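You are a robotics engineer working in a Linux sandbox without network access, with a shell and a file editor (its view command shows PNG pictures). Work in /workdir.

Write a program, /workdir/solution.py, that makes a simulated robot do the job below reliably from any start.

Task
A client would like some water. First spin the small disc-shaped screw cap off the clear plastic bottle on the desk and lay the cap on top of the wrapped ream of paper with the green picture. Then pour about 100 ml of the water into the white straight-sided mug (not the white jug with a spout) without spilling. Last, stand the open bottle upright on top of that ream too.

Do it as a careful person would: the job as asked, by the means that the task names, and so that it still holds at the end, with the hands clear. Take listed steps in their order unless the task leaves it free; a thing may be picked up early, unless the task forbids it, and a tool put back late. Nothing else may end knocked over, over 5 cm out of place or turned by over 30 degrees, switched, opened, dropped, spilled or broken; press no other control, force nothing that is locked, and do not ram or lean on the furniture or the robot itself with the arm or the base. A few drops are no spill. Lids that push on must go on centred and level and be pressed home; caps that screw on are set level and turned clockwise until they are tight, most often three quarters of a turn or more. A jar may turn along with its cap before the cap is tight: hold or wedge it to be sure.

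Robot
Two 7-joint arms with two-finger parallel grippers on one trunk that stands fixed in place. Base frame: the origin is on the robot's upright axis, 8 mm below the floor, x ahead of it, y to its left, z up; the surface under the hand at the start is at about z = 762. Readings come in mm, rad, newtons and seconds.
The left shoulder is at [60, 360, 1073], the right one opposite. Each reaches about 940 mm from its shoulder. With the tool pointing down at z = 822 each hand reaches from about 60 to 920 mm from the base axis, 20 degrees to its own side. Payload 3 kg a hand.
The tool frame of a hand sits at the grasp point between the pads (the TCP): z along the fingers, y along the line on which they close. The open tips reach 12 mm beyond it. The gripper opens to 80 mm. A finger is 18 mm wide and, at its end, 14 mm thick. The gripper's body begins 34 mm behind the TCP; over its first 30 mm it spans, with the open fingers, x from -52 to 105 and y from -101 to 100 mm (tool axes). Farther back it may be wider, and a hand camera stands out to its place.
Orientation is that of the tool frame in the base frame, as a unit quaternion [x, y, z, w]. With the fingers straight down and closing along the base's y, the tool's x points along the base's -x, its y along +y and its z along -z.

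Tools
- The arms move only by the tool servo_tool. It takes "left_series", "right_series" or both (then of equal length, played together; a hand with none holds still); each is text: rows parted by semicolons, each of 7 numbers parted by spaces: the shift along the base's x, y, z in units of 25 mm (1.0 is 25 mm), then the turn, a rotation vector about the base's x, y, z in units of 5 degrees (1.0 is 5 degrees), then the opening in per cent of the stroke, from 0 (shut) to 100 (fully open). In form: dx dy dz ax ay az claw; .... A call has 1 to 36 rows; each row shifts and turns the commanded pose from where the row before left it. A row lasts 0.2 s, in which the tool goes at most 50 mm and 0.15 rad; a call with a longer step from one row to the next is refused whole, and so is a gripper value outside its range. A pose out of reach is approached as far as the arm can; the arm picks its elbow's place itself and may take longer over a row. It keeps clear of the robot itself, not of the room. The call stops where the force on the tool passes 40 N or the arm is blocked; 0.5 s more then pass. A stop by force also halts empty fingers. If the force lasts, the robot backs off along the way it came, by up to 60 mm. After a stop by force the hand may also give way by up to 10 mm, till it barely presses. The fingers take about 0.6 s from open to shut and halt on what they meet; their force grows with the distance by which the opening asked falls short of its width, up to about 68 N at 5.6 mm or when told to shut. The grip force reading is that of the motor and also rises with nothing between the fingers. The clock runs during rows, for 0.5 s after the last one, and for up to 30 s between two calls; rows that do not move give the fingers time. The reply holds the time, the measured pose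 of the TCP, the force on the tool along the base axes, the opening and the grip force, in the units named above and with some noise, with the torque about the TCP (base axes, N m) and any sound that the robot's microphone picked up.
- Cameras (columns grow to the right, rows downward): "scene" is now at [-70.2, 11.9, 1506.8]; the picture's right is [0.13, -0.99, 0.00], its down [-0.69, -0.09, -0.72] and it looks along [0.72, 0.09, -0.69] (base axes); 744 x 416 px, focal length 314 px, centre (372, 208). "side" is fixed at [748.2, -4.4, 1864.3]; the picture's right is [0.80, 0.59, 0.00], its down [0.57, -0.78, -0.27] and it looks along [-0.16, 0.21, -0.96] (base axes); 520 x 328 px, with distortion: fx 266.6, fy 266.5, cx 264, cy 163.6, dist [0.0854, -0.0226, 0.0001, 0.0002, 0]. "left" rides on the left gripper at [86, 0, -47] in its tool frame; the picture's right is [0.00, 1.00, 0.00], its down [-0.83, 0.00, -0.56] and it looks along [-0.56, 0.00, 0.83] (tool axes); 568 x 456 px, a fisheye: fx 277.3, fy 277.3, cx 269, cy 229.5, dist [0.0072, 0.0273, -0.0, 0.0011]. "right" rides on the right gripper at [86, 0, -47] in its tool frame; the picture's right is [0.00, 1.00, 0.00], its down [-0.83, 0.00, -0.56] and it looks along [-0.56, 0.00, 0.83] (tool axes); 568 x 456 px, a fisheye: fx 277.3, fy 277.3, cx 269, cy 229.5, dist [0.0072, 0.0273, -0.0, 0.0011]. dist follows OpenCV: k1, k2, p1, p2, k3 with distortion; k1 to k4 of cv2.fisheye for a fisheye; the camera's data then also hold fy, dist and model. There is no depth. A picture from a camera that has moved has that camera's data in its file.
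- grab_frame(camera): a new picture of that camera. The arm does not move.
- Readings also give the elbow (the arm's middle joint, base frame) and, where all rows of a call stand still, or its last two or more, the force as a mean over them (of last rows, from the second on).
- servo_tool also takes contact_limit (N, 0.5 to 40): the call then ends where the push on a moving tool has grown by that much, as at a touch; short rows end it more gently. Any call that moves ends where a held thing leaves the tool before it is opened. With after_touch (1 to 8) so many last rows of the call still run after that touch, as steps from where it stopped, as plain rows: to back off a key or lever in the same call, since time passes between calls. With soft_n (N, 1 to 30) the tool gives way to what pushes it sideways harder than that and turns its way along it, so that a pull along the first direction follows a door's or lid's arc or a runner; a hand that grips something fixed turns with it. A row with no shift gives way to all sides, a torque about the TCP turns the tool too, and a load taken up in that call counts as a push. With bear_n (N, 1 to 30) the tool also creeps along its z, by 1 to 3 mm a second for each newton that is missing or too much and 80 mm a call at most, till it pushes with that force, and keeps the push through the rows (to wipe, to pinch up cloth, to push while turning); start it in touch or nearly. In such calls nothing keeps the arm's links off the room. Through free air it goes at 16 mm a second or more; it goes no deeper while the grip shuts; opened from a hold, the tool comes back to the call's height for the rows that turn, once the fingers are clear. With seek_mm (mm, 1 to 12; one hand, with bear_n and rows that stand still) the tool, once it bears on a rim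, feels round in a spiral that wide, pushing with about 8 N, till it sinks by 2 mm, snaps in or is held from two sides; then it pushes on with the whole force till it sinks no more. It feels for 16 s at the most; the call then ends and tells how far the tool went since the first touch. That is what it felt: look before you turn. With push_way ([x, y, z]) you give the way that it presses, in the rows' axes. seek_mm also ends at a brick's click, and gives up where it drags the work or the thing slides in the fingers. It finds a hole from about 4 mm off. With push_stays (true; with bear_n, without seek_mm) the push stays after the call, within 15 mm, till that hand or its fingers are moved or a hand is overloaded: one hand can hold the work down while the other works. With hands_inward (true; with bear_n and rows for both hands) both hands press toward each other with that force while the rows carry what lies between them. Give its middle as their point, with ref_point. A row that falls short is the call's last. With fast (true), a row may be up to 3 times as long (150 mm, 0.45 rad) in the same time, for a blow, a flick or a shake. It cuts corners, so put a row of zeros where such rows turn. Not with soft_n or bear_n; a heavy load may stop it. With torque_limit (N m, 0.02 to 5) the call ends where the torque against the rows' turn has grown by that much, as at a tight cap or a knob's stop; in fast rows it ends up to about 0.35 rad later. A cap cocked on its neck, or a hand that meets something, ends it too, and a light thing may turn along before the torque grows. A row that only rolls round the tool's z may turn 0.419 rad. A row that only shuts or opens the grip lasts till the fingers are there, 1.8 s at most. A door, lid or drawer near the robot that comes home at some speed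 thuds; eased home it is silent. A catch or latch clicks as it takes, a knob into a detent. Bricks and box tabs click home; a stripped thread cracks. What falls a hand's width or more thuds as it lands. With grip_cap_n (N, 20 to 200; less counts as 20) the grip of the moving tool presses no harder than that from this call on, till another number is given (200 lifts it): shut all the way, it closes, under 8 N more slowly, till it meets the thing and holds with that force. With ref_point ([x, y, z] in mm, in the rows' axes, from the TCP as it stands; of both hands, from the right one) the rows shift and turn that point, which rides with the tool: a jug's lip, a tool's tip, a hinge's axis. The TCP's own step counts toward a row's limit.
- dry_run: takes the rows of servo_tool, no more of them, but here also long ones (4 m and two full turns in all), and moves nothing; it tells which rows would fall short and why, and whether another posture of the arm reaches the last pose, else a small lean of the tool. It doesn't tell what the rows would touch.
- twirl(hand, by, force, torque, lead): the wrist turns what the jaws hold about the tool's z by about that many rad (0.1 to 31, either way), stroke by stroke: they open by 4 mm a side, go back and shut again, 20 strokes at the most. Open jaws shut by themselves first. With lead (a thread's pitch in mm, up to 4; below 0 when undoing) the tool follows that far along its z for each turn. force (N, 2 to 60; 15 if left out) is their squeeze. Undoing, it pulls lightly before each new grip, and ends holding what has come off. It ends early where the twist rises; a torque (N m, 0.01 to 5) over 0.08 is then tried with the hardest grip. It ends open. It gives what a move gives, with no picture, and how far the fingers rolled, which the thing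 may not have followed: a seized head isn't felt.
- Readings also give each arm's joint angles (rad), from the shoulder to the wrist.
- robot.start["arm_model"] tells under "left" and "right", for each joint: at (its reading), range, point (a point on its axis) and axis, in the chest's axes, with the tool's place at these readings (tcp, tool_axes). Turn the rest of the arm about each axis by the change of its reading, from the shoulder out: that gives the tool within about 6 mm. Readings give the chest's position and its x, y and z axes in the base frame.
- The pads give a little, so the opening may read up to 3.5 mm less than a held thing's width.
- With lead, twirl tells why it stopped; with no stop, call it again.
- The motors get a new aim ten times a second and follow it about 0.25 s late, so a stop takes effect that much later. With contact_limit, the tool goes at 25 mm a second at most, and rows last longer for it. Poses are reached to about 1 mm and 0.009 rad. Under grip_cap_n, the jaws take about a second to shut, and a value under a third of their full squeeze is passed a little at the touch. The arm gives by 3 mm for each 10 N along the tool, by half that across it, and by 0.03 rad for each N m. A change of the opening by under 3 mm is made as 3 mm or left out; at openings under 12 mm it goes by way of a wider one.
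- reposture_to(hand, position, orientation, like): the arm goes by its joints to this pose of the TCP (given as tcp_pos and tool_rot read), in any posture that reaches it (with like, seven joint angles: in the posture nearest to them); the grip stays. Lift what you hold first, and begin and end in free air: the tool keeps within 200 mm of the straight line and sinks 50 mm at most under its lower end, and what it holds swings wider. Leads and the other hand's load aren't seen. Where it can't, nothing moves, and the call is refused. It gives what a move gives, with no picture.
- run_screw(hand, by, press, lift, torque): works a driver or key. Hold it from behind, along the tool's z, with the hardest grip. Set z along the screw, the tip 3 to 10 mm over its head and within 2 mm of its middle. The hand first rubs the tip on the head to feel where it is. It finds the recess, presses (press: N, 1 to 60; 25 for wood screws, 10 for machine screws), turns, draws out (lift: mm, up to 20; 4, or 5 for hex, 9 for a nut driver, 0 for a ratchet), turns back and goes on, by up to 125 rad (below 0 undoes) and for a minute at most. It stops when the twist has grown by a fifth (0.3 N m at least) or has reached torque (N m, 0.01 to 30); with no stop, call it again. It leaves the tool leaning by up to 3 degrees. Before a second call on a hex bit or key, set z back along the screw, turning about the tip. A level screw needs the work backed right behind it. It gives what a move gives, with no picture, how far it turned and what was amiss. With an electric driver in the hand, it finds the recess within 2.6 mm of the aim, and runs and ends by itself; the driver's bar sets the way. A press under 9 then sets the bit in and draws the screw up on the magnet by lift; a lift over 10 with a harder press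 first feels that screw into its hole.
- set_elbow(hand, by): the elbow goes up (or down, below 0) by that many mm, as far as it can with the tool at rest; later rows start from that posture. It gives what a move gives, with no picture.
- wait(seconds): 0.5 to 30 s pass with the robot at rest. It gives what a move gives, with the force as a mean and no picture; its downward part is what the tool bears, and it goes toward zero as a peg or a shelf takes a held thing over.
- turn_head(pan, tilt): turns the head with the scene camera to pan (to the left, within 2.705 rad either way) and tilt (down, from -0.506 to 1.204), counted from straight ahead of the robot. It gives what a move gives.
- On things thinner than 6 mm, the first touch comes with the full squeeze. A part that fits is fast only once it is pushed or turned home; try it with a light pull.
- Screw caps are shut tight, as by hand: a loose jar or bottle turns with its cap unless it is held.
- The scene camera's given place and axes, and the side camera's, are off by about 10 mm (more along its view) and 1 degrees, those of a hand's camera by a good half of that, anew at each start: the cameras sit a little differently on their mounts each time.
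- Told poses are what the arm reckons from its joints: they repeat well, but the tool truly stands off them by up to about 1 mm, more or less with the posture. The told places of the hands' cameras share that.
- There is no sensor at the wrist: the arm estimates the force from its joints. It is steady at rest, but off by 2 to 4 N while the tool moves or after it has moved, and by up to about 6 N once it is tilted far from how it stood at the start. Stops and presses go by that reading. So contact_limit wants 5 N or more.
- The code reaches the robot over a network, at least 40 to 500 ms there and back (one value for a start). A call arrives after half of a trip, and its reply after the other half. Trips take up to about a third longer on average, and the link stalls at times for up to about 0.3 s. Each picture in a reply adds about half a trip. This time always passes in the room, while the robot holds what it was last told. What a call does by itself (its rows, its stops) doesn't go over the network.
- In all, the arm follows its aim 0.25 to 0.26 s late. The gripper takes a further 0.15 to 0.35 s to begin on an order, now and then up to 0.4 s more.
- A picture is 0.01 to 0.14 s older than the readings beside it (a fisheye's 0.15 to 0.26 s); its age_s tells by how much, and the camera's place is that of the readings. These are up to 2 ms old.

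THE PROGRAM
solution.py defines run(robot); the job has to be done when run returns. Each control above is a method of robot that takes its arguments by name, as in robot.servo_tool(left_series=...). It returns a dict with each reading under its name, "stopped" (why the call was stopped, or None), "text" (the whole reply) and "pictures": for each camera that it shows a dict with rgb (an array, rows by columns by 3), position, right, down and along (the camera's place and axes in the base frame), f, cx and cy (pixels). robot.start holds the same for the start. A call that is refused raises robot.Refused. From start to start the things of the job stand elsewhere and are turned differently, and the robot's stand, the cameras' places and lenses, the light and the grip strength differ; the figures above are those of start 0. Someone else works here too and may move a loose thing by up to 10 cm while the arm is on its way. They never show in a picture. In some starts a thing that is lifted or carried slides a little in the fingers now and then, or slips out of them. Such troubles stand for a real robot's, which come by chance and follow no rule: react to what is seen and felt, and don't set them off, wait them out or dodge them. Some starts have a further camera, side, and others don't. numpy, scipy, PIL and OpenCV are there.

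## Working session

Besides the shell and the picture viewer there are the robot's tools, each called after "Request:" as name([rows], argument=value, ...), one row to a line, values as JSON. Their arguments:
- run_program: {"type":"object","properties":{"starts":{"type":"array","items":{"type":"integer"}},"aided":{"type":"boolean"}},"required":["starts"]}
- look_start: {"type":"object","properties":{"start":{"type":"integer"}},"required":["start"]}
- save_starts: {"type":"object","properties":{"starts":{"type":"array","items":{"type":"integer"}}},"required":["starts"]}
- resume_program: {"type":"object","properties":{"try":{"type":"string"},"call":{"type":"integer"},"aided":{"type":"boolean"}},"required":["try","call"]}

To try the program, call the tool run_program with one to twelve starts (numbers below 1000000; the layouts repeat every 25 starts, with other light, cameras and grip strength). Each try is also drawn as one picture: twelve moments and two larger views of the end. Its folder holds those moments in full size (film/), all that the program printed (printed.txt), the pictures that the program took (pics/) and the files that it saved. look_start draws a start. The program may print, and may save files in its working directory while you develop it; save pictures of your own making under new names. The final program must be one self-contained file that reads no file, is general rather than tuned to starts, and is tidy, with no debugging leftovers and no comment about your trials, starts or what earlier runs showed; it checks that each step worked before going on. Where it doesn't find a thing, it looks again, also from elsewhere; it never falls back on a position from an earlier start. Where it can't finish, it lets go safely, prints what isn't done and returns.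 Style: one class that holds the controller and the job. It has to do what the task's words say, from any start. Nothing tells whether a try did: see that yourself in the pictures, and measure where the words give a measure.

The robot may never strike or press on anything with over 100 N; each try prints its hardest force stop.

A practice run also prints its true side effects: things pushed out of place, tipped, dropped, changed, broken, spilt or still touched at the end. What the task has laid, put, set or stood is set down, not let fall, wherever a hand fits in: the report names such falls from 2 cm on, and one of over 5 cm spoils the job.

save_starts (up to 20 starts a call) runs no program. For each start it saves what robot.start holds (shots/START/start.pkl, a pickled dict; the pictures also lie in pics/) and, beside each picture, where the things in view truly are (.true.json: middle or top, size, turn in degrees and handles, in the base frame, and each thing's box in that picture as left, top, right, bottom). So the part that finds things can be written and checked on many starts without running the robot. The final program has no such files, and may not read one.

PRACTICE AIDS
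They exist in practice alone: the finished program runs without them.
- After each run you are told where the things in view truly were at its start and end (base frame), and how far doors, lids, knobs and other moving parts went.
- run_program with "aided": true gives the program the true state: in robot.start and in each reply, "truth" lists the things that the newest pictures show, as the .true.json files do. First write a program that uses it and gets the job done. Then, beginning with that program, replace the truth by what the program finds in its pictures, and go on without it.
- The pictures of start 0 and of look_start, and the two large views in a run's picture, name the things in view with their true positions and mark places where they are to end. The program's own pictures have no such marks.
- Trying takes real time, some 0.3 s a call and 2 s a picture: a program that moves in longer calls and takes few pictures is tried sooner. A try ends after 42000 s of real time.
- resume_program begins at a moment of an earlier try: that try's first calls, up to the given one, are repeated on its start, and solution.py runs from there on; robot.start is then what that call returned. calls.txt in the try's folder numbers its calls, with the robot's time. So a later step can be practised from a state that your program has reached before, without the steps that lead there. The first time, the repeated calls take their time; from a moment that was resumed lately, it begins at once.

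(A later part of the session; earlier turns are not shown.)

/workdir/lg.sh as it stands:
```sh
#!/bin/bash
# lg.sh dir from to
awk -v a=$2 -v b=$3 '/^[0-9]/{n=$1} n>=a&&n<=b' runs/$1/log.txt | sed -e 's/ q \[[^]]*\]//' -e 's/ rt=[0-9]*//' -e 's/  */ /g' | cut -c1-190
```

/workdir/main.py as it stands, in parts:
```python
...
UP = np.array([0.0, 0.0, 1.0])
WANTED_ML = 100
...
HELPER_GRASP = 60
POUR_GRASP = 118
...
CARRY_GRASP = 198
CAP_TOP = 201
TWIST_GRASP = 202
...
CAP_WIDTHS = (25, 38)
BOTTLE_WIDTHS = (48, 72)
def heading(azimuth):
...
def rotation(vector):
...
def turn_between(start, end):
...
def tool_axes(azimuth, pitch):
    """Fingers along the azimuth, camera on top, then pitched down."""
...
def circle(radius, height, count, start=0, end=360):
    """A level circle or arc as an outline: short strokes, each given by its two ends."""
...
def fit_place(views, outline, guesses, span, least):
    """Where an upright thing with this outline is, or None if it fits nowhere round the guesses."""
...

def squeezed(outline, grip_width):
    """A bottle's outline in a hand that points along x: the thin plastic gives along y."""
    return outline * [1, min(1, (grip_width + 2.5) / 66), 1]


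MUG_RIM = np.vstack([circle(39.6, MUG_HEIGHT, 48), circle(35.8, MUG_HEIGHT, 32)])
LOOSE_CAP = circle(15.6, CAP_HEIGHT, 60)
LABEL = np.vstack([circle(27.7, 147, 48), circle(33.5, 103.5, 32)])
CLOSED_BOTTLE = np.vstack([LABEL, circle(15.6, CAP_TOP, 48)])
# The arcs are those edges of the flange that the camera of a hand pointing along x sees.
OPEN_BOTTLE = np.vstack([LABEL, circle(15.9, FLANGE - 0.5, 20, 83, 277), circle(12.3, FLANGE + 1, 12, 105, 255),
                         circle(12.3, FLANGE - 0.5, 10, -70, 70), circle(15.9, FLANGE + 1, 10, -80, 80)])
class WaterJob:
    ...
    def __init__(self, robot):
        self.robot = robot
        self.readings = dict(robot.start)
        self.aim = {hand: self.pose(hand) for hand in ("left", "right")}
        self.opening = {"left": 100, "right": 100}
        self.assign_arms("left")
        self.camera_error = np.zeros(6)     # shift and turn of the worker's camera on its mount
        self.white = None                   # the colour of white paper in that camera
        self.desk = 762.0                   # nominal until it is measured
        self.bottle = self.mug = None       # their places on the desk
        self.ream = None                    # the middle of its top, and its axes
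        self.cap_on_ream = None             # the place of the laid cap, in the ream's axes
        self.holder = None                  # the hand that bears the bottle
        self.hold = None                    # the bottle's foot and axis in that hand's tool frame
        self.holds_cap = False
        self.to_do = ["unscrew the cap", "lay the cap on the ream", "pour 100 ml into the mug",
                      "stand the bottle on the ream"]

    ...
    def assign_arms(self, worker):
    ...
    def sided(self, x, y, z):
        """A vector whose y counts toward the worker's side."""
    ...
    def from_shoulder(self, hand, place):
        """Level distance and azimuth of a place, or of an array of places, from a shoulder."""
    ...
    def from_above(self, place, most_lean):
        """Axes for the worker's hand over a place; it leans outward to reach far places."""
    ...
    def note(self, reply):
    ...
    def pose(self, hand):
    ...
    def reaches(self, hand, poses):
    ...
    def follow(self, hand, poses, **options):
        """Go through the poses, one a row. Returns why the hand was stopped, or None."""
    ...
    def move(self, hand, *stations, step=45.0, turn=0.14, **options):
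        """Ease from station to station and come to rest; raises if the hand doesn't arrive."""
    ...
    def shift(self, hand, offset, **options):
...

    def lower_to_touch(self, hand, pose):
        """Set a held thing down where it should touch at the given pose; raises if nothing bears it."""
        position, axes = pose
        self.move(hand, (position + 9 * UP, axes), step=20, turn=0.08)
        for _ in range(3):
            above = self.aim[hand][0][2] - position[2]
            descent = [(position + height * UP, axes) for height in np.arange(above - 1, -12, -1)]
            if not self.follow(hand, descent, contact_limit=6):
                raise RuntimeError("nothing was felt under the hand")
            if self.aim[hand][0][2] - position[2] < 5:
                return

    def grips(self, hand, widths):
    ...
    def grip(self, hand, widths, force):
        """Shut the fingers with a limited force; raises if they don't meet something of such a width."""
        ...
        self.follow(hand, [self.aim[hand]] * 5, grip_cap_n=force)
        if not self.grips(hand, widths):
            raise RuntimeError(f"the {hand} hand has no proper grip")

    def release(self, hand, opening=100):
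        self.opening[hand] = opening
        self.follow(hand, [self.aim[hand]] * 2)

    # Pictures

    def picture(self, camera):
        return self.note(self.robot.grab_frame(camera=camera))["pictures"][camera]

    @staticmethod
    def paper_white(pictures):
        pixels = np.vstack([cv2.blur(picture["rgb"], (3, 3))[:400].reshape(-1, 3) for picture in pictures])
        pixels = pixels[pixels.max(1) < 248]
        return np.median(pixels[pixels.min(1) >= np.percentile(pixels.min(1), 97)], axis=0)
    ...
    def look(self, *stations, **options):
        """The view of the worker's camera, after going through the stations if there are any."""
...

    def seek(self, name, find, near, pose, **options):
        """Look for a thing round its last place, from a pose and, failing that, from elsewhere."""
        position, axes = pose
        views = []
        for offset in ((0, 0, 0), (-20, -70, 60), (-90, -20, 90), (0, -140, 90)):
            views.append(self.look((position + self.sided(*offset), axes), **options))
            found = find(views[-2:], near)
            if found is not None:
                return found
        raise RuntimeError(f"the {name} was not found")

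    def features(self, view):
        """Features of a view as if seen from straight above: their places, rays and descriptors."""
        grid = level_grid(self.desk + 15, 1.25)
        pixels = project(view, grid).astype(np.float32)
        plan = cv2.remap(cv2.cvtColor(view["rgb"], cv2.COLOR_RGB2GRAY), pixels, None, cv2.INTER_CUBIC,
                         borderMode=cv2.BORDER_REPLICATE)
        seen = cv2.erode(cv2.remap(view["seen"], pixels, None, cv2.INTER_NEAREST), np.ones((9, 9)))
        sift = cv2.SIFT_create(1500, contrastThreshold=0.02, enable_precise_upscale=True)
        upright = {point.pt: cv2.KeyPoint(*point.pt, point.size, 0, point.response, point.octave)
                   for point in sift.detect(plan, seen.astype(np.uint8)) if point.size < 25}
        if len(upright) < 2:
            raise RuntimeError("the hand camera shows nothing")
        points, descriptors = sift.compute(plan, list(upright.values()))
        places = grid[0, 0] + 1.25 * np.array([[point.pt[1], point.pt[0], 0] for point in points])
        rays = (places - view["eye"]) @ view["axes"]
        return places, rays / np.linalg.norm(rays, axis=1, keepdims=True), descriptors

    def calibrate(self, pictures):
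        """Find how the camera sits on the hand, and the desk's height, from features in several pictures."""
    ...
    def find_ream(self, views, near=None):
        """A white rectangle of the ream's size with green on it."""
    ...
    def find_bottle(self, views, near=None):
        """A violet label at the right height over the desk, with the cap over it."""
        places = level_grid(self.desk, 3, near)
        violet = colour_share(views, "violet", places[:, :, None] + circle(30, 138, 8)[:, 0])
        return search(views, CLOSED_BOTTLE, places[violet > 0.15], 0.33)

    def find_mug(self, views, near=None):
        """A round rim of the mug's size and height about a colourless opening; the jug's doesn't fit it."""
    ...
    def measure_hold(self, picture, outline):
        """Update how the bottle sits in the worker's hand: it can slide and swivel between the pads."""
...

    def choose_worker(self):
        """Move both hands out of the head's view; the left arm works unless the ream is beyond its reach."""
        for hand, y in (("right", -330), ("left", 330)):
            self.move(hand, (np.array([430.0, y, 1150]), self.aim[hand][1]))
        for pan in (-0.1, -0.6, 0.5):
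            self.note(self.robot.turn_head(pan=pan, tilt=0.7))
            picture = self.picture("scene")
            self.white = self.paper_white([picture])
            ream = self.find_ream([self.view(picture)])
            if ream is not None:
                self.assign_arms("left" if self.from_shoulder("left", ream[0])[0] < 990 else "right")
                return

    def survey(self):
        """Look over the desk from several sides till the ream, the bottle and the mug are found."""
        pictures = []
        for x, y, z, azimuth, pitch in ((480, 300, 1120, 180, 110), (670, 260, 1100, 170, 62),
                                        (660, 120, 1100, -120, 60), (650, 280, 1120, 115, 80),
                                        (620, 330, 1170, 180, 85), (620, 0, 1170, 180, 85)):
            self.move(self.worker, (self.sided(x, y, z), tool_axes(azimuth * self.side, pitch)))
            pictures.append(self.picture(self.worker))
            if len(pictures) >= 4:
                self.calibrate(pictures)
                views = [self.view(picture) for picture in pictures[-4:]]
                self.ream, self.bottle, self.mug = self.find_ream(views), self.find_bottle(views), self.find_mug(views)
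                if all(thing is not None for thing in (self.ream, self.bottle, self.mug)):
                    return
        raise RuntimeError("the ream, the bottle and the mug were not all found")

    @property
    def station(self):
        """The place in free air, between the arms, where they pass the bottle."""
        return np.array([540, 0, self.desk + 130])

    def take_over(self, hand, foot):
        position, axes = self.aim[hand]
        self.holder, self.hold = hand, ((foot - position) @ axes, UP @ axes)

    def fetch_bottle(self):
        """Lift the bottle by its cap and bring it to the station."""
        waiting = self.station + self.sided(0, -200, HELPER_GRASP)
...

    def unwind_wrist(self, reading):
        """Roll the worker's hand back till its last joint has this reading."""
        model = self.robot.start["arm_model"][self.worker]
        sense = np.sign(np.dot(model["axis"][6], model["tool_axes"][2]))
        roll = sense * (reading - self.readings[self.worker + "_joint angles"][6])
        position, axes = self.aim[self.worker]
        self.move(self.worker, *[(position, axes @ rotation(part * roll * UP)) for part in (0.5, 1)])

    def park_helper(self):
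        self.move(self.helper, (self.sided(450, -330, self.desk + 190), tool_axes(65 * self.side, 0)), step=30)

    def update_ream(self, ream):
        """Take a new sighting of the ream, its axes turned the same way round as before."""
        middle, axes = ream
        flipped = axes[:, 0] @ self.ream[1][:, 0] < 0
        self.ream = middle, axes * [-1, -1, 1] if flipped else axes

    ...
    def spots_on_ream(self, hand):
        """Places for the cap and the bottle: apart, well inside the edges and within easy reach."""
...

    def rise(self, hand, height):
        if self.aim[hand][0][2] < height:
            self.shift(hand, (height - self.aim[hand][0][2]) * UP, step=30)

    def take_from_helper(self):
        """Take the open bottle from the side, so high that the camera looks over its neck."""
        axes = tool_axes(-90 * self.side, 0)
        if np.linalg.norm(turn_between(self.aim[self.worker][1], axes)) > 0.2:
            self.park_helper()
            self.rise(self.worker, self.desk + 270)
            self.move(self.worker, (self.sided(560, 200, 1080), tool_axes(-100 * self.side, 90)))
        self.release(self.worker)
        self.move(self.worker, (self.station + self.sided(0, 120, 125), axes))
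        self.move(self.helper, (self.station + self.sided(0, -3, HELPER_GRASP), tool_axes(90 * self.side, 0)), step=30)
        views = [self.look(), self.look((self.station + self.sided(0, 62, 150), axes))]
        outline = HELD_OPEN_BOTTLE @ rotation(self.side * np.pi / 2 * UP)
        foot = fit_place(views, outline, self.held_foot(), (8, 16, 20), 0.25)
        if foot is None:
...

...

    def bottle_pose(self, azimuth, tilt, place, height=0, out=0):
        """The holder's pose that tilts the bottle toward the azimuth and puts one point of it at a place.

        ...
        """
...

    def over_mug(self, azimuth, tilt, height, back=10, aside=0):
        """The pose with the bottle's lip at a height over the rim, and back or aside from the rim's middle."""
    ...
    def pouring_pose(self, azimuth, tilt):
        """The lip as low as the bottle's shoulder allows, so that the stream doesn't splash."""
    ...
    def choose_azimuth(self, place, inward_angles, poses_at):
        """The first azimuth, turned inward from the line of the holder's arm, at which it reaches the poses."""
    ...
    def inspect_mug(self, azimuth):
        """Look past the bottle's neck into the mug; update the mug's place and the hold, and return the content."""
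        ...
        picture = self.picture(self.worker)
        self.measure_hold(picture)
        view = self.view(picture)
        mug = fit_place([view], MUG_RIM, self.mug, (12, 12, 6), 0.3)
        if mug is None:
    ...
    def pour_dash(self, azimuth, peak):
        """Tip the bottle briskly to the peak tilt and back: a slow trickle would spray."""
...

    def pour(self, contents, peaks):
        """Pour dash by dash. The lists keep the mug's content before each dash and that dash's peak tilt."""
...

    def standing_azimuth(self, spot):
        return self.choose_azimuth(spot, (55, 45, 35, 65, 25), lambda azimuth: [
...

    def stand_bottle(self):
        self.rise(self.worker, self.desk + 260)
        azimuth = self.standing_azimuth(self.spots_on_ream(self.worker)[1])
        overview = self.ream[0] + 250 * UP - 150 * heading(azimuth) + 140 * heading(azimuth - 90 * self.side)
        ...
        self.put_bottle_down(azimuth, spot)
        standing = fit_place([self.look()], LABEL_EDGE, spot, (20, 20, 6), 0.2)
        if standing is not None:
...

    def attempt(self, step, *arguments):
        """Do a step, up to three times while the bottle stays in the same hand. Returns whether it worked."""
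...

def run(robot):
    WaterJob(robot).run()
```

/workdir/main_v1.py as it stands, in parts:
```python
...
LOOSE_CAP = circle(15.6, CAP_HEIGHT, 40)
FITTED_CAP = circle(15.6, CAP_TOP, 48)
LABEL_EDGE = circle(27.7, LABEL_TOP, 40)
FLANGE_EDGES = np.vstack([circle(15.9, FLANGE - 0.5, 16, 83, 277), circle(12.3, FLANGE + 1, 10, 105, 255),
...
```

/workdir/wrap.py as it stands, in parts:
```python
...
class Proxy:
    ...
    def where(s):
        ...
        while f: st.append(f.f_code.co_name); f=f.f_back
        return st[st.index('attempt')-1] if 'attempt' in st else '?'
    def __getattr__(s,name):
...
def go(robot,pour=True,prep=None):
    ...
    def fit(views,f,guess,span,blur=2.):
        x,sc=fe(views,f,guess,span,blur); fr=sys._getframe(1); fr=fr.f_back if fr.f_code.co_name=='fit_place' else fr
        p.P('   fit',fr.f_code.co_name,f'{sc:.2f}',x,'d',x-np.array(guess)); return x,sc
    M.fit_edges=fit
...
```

View /workdir/v/a.png

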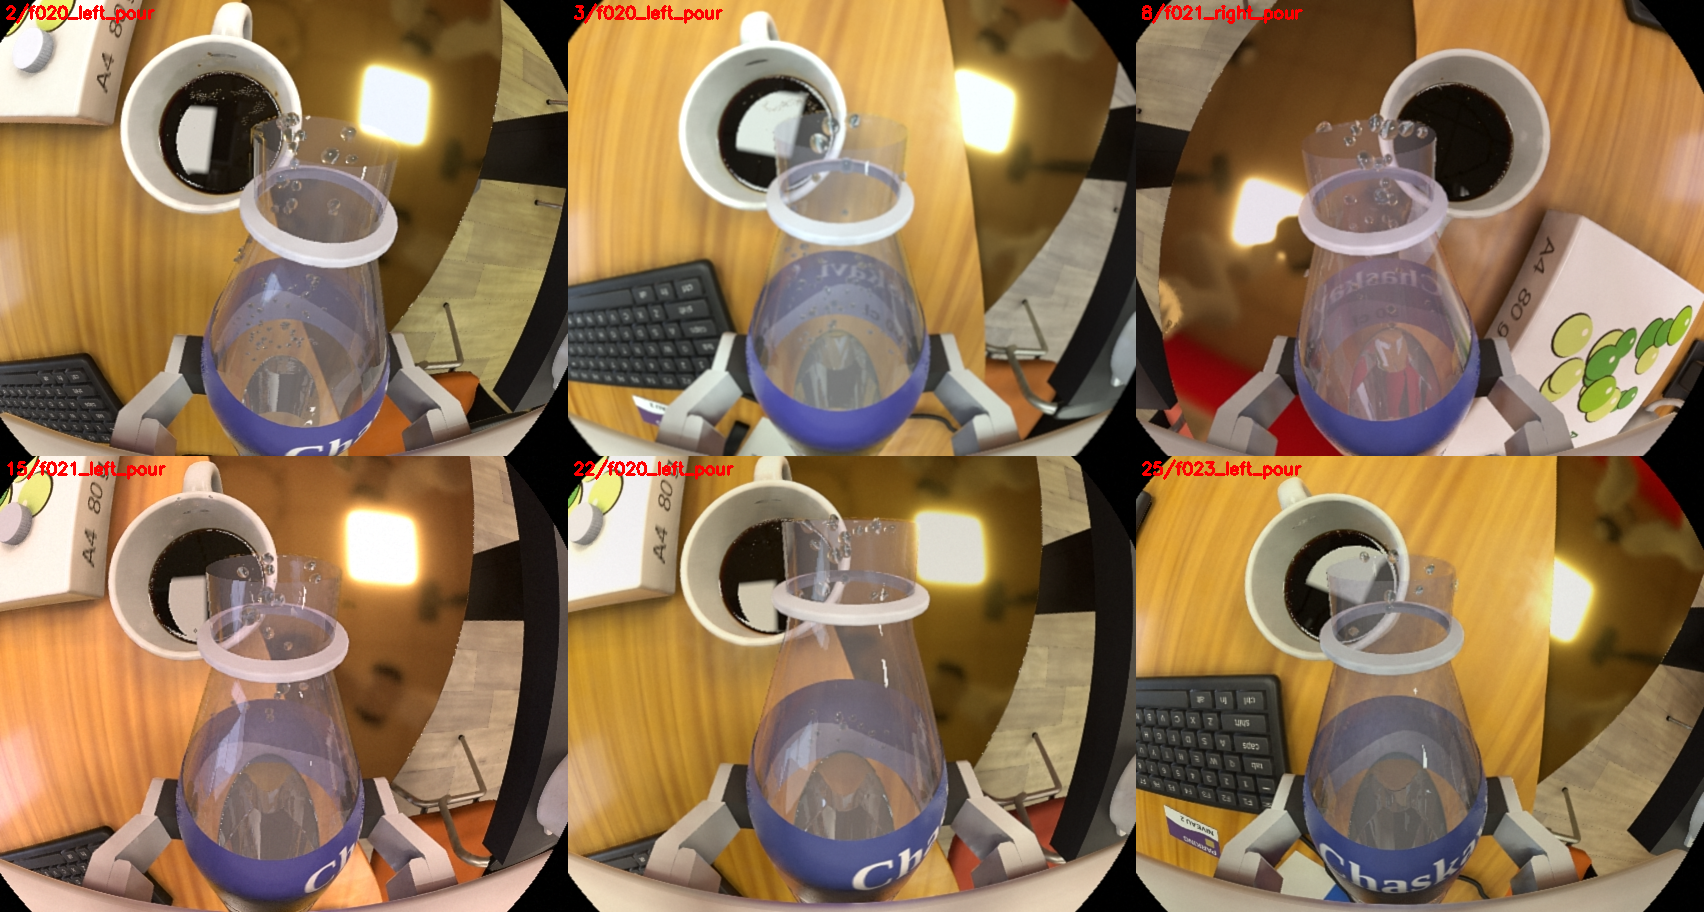

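```bash
cd /workdir && cat > ed.py <<'E'
s=open('main.py').read()
def rep(a,b,n=1):
    global s
    assert s.count(a)>=1,a
    if n: assert s.count(a)==n,(a,s.count(a))
    s=s.replace(a,b)
def block(start,end,new):
    global s
    i=s.index(start); k=s.index(end,i); s=s[:i]+new+s[k:]
def save(): open('main.py','w').write(s); compile(s,'main','exec')
E
python3 - <<'E'
from ed import *
rep('places[violet > 0.15], 0.33)','places[violet > 0.15], 0.38)')
rep('''CLOSED_BOTTLE = np.vstack([LABEL, circle(15.6, CAP_TOP, 48)])''','''FITTED_CAP = circle(15.6, CAP_TOP, 48)
CLOSED_BOTTLE = np.vstack([LABEL, FITTED_CAP])''')
block('def squeezed','MUG_RIM =','')
block('    def seek','    def features','''    def seek(self, name, find, near, pose, **options):
        """Look for a thing round its last place: in two views about a pose and, failing that, from elsewhere."""
        position, axes = pose
        views = []
        for offset in ((-40, 0, 60), (0, 0, 0), (-20, -70, 60), (-90, -20, 90), (0, -140, 90)):
            viewpoint = position + self.sided(*offset), axes
            if self.reaches(self.worker, [viewpoint]):
                views.append(self.look(viewpoint, **options))
                found = find(views[-2:], near) if len(views) > 1 else None
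                if found is not None:
                    return found
        raise RuntimeError(f"the {name} was not found")

''')
rep('''        self.holds_cap = False
        self.to_do''','''        self.holds_cap = False
        self.dashes = []                    # for each dash of water: the mug's content before it, its peak tilt
        self.to_do''')
block('    def rise','    def take_from_helper','')
block('    def park_helper','    def update_ream','')
rep('''    def lower_to_touch''','''    def rise(self, hand, height):
        if self.aim[hand][0][2] < height:
            self.shift(hand, (height - self.aim[hand][0][2]) * UP, step=30)

    def park_helper(self):
        self.move(self.helper, (self.sided(450, -330, self.desk + 190), tool_axes(65 * self.side, 0)), step=30)

    def lower_to_touch''')
rep('''    # Pictures
''','''    def withdraw(self, hand):
        """Open a hand and draw it back along its fingers."""
        self.release(hand)
        self.shift(hand, -80 * self.aim[hand][1][:, 2], step=15)

    # Pictures
''')
block('    def choose_worker','    def unwind_wrist','''    def choose_worker(self):
        """Move both hands out of the head's view; the left arm works unless the ream is beyond its reach."""
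        for hand, y in (("right", -330), ("left", 330)):
            self.move(hand, (np.array([430.0, y, 1150]), self.aim[hand][1]))
        for pan in (-0.1, -0.6, 0.5):
            self.note(self.robot.turn_head(pan=pan, tilt=0.7))
            picture = self.picture("scene")
            self.white = self.paper_white([picture])
            ream = self.find_ream([self.view(picture)])
            if ream is not None:
                self.assign_arms("left" if self.from_shoulder("left", ream[0])[0] < 990 else "right")
                break
        self.move(self.helper, (self.sided(480, -300, 1120), tool_axes(90 * self.side, 90)))
        self.park_helper()

    def survey(self):
        """Look over the desk from several sides till the ream, the bottle and the mug are found."""
        self.release(self.worker)
        self.rise(self.worker, self.desk + 260)
        pictures = []
        for x, y, z, azimuth, pitch in ((480, 300, 1120, 180, 110), (670, 260, 1100, 170, 62),
                                        (660, 120, 1100, -120, 60), (650, 280, 1120, 115, 80),
                                        (620, 330, 1170, 180, 85), (620, 0, 1170, 180, 85)):
            self.move(self.worker, (self.sided(x, y, z), tool_axes(azimuth * self.side, pitch)))
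            pictures.append(self.picture(self.worker))
            if len(pictures) >= 4:
                self.calibrate(pictures)
                views = [self.view(picture) for picture in pictures[-4:]]
                self.ream, self.bottle, self.mug = self.find_ream(views), self.find_bottle(views), self.find_mug(views)
                if all(thing is not None for thing in (self.ream, self.bottle, self.mug)):
                    return
        raise RuntimeError("the ream, the bottle and the mug were not all found")

    @property
    def station(self):
        """The place in free air, between the arms, where they pass the bottle."""
        return np.array([540, 0, self.desk + 130])

    def helper_pose(self, back=0):
        """The helper's grasp of a bottle at the station, or a pose some way back from it."""
        return self.station + self.sided(0, -3 - back, HELPER_GRASP), tool_axes(90 * self.side, 0)

    def take_over(self, hand, foot):
        position, axes = self.aim[hand]
        self.holder, self.hold = hand, ((foot - position) @ axes, UP @ axes)

    def held_foot(self):
        position, axes = self.aim[self.holder]
        return position + axes @ self.hold[0]

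    def squeezed(self, outline):
        """An outline of the bottle in its holder's grip, the hand pointing along x: the thin plastic gives."""
        return outline * [1, min(1, (self.readings[self.holder + "_grip_width"] + 2.5) / 66), 1]

    def require_bottle(self):
        if not (self.holder and self.grips(self.holder, BOTTLE_WIDTHS)):
            raise RuntimeError("no hand holds the bottle")

    def lift_bottle(self):
        """Lift the bottle by its cap, clear of the other things."""
        over = self.bottle + (CARRY_GRASP + 40) * UP, self.from_above(self.bottle, 35)
        self.bottle = self.seek("bottle", self.find_bottle, self.bottle, over)
        grasp, axes = self.bottle + CARRY_GRASP * UP, self.from_above(self.bottle, 35)
        view = self.look((grasp + 35 * UP, axes), (grasp, axes), step=15)
        if fit_place([view], CLOSED_BOTTLE, self.bottle, (4, 4, 3), 0.3) is None:
            raise RuntimeError("the bottle is not between the fingers")
        self.grip(self.worker, CAP_WIDTHS, 40)
        self.take_over(self.worker, self.bottle)
        self.shift(self.worker, 130 * UP, step=30)

    def pass_to_helper(self):
        """Let the bottle hang straight at the station, and take it there by its lower part."""
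        self.move(self.worker, self.bottle_pose(180, 0, self.station), step=30)
        self.release(self.helper)
        self.move(self.helper, self.helper_pose(back=75))
        self.measure_hold(self.picture(self.worker), CLOSED_BOTTLE)
        self.move(self.worker, self.bottle_pose(180, 0, self.station))
        self.move(self.helper, self.helper_pose(), step=12)
        self.grip(self.helper, BOTTLE_WIDTHS, 30)
        self.take_over(self.helper, self.station)

    def open_bottle(self):
        if self.holder is None:
            self.survey()
            self.lift_bottle()
        if self.holder == self.worker:
            self.pass_to_helper()
        if not self.holds_cap:
            self.unscrew_cap()
        self.to_do.remove("unscrew the cap")

    def unscrew_cap(self):
        foot, down = self.held_foot(), tool_axes(180, 90)
        self.release(self.worker)
        self.move(self.worker, (foot + 245 * UP, self.aim[self.worker][1]), step=20)
        views = [self.look((foot + 245 * UP + 20 * heading(azimuth), tool_axes(azimuth, 90)))
                 for azimuth in (90 * self.side, 180)]
        outline = np.vstack([FITTED_CAP, self.squeezed(LABEL) @ rotation(np.pi / 2 * UP)])
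        foot = fit_place(views, outline, foot, (12, 14, 14), 0.25)
        if foot is None:
            raise RuntimeError("the cap is not seen on the bottle")
        self.take_over(self.helper, foot)
        self.move(self.worker, (foot + (TWIST_GRASP + 25) * UP, down), (foot + TWIST_GRASP * UP, down), step=15)
        self.grip(self.worker, CAP_WIDTHS, 40)
        wrist = self.readings[self.worker + "_joint angles"][6]
        reply = self.note(self.robot.twirl(hand=self.worker, by=-14, force=30, torque=1.5, lead=-3))
        self.aim[self.worker] = self.pose(self.worker)
        self.holds_cap = "come off" in (reply["stopped"] or "") and self.grips(self.worker, CAP_WIDTHS)
        try:
            if not self.holds_cap:
                self.release(self.worker)
            self.shift(self.worker, 40 * UP, step=10)
        finally:
            self.unwind_wrist(wrist)
        if not self.holds_cap:
            raise RuntimeError("the cap has not come off")

''')
block('    def take_from_helper','    def bottle_pose','''    def grasp_open_bottle(self):
        """Grasp the bottle in the helper's hand from the side, so high that the camera looks over its neck."""
        axes = tool_axes(-90 * self.side, 0)
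        if np.linalg.norm(turn_between(self.aim[self.worker][1], axes)) > 0.2:
            self.rise(self.worker, self.desk + 270)
            self.move(self.worker, (self.sided(560, 200, 1080), tool_axes(-100 * self.side, 90)))
        self.release(self.worker)
        self.move(self.worker, (self.station + self.sided(0, 120, 125), axes))
        self.move(self.helper, self.helper_pose(), step=30)
        views = [self.look(), self.look((self.station + self.sided(0, 62, 150), axes))]
        outline = self.squeezed(OPEN_BOTTLE) @ rotation(self.side * np.pi / 2 * UP)
        foot = fit_place(views, outline, self.held_foot(), (8, 16, 20), 0.25)
        if foot is None:
            raise RuntimeError("the open bottle is not seen in the helper's hand")
        grasp = foot + POUR_GRASP * UP - 3 * axes[:, 2]
        self.move(self.worker, (grasp - 55 * axes[:, 2], axes), (grasp, axes), step=12)
        # The squeezes of both hands add up on the thin plastic, so they are light while both hold it.
        self.grip(self.helper, BOTTLE_WIDTHS, 20)
        self.grip(self.worker, BOTTLE_WIDTHS, 20)
        self.take_over(self.worker, foot)

    def take_from_helper(self):
        self.require_bottle()
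        if self.holder == self.helper:
            self.grasp_open_bottle()
        self.release(self.helper)
        self.grip(self.worker, BOTTLE_WIDTHS, 40)
        self.withdraw(self.helper)
        self.park_helper()

''')
rep('self.measure_hold(picture)','self.measure_hold(picture, self.squeezed(OPEN_BOTTLE))',2)
rep('(12, 12, 6), 0.3)','(12, 12, 6), 0.4)')
rep('def over_mug(self, azimuth, tilt, height, back=10,','def over_mug(self, azimuth, tilt, height, back=13,')
block('    def pour(self','    def standing_azimuth','''    def next_peak(self, content, wanted):
        """The peak tilt for a dash of the wanted amount, judged by what the last dash gave.

        The root of a dash's amount grows by about 0.65 with each degree of tilt, and sinks by about
        0.035 with each ml that has left the bottle.
        """
        if not self.dashes:
            return 94
        before, peak = self.dashes[-1]
        last = max(content - before, 0)
        return np.clip(peak + (np.sqrt(wanted) - np.sqrt(last) + 0.035 * last) / 0.65, 87, 106)

    def pour(self):
        """Pour dash by dash, each aimed a little short of what is still missing."""
        self.require_bottle()
        self.rise(self.worker, self.desk + 230)
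        azimuth = self.choose_azimuth(self.mug, (65, 80, 50, 95), lambda azimuth: [
            self.over_mug(azimuth, 50, 160, 80), self.pouring_pose(azimuth, 77), self.pouring_pose(azimuth, 106)])
        self.mug = self.seek("mug", self.find_mug, self.mug, self.over_mug(azimuth, 50, 150, 80, 80),
                             step=30, turn=0.08)
        while True:
            content = self.inspect_mug(azimuth)
            missing = WANTED_ML - (content - self.dashes[0][0] if self.dashes else 0)
            if missing < 6 or len(self.dashes) == 6:
                break
            peak = self.next_peak(content, 0.95 * missing)
            self.dashes.append((content, peak))
            self.pour_dash(azimuth, peak)
        print(f"Poured about {WANTED_ML - missing:.0f} ml.")
        if abs(missing) < 20:
            self.to_do.remove("pour 100 ml into the mug")

    def put_bottle_down(self, azimuth, spot):
        self.lower_to_touch(self.holder, self.bottle_pose(azimuth, 0, spot))
        hand, self.holder = self.holder, None
        self.withdraw(hand)

''')
rep('''    def stand_bottle(self):
''','''    def stand_bottle(self):
        self.require_bottle()
''')
rep('LABEL_EDGE, spot, (20, 20, 6), 0.2)','LABEL, spot, (20, 20, 6), 0.25)')
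block('    def attempt','def run(robot)','''    def attempt(self, step):
        """Do a step, up to three times. Returns whether it worked."""
        for _ in range(3):
            try:
                step()
                return True
            except (RuntimeError, self.robot.Refused) as trouble:
                print(f"Trouble in '{step.__name__.replace('_', ' ')}': {trouble}.")
            if self.holder and self.readings[self.holder + "_grip_width"] < CAP_WIDTHS[0]:
                self.holder = None
        return False

    def let_go(self):
        """Put down what the hands still hold: the cap on the ream, the bottle there or where it stood."""
        if self.holds_cap:
            spot = self.spots_on_ream(self.worker)[0]
            axes = self.from_above(spot, 20)
            self.move(self.worker, (spot + 120 * UP, axes))
            self.follow(self.worker, [(spot + height * UP, axes) for height in range(118, -45, -2)], contact_limit=6)
            self.holds_cap = False
            self.withdraw(self.worker)
        if self.holder is None:
            return
        if self.holder == self.helper:
            self.withdraw(self.worker)
            self.move(self.worker, (self.sided(430, 330, 1150), self.aim[self.worker][1]))
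        else:
            self.withdraw(self.helper)
            self.park_helper()
        by_cap = self.grips(self.holder, CAP_WIDTHS)
        spot = self.bottle if by_cap else self.spots_on_ream(self.holder)[1]
        azimuth = self.from_shoulder(self.holder, spot)[1] + 180 if by_cap else self.standing_azimuth(spot)
        self.move(self.holder, self.bottle_pose(azimuth, 0, spot + 120 * UP), step=25, turn=0.08)
        self.put_bottle_down(azimuth, spot)

    def run(self):
        if self.attempt(self.choose_worker) and self.attempt(self.open_bottle):
            self.attempt(self.lay_cap)
            if not self.holds_cap and self.attempt(self.take_from_helper):
                self.attempt(self.pour)
                self.attempt(self.stand_bottle)
        self.attempt(self.let_go)
        print("Not done: " + "; ".join(self.to_do) + "." if self.to_do else "The job is done.")


''')
save()
w=open('wrap.py').read()
w=w.replace("fr=fr.f_back if fr.f_code.co_name=='fit_place' else fr","fr=fr.f_back if fr.f_code.co_name=='fit_place' else fr; fr=fr.f_back if fr.f_code.co_name=='search' else fr")
w=w.replace("x-np.array(guess)","x-np.atleast_2d(guess)[0]")
w=w.replace("return st[st.index('attempt')-1] if 'attempt' in st else '?'","st=[x for x in st if x not in('open_bottle','levelpour')]\n        return st[st.index('attempt')-1] if 'attempt' in st else '?'")
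w+='''
def level_check(j,p):
    pour=j.pour
    def level():
        j.rise(j.worker,j.desk+260); j.move(j.worker,j.bottle_pose(-90*j.side,0,j.station+50*M.UP),step=30,turn=.08)
        j.move(j.helper,(j.station+j.sided(0,-110,30),M.tool_axes(90*j.side,-10))); p.wait(seconds=2); j.picture(j.helper); j.park_helper()
    def levelpour(): level(); pour(); level()
    j.pour=levelpour
'''
open('wrap.py','w').write(w)
E
grep -n "LABEL_EDGE\|SQUEEZE\|HELD_OPEN" main.py; python3 -m pyflakes main.py 2>&1 | head; ./lg.sh 016_start17 36 48
cat > solution.py <<'E'
import sys; sys.path.insert(0,'/workdir')
import wrap
def run(robot): wrap.go(robot,pour=True,prep=wrap.level_check)
E
```

```text
python3.13: No module named pyflakes
36 unscrew_cap t=136.2 twirl ['fingers rolled: -7.33', 'strokes: 3', 'stopped: it has come off its thread and is still held']
37 unscrew_cap t=138.7 l [ 541.1 -0.1 1139. ] F [-0.7, 1.8, -0.8] w 30.3 39.1 
38 unscrew_cap t=142.3 l [ 541.4 0.4 1139.2] F [0.1, -0.9, 0.4] w 30.3 39.4 
39 lay_cap t=146.9 r [ 450. -329.8 946.9] F [-0.5, 0.7, -1.6] w 58.2 25.2 
40 lay_cap t=149.9 l [ 763.3 130.3 1069.3] F [-0.7, -1.6, 0.1] w 30.3 39.7 
41 lay_cap t=149.9 pic 12 bottle=[451.0, -328.0, 985.0]/1 lid=[763.0, 128.0, 1059.0]/0
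 find_ream [844. 42. 809.] 102.0 [845.0, 39.0, 781.0] -80.0
42 lay_cap t=153.3 l [782. 120.5 909. ] F [-0.2, -0.6, 0.5] w 30.3 39.1 
43 lay_cap t=153.3 pic 13 bottle=[451.0, -328.0, 985.0]/1 lid=[782.0, 118.0, 900.0]/1
 find_ream [844. 42. 809.] 102.0 [845.0, 39.0, 781.0] -80.0
44 lay_cap t=156.7 l [781.9 120.6 831. ] F [-0.2, -0.9, 0.6] w 30.3 40.3 
45 lay_cap t=160.1 l [782.4 120.5 823.3] F [-0.8, 0.6, 2.3] w 30.3 39.6 STOP stopped in row 13 (left hand): the force on the tool changed by as much as was asked; the commanded pose now l
46 lay_cap t=161.9 l [782.4 120.4 823.2] F [-0.5, 0.5, 1.3] w 56.3 0.0 
47 lay_cap t=163.6 l [781.3 120.7 879. ] F [-0.8, -1.1, -0.7] w 80.0 0.0 
48 lay_cap t=163.6 pic 14 bottle=[450.0, -328.0, 984.0]/1 lid=[786.0, 129.0, 813.0]/0
 find_ream [844. 42. 809.] 102.0 [845.0, 39.0, 781.0] -80.0
 fit lay_cap 0.48 [785.5 130.58 809. ] d [3.25 9.7 0. ]
```

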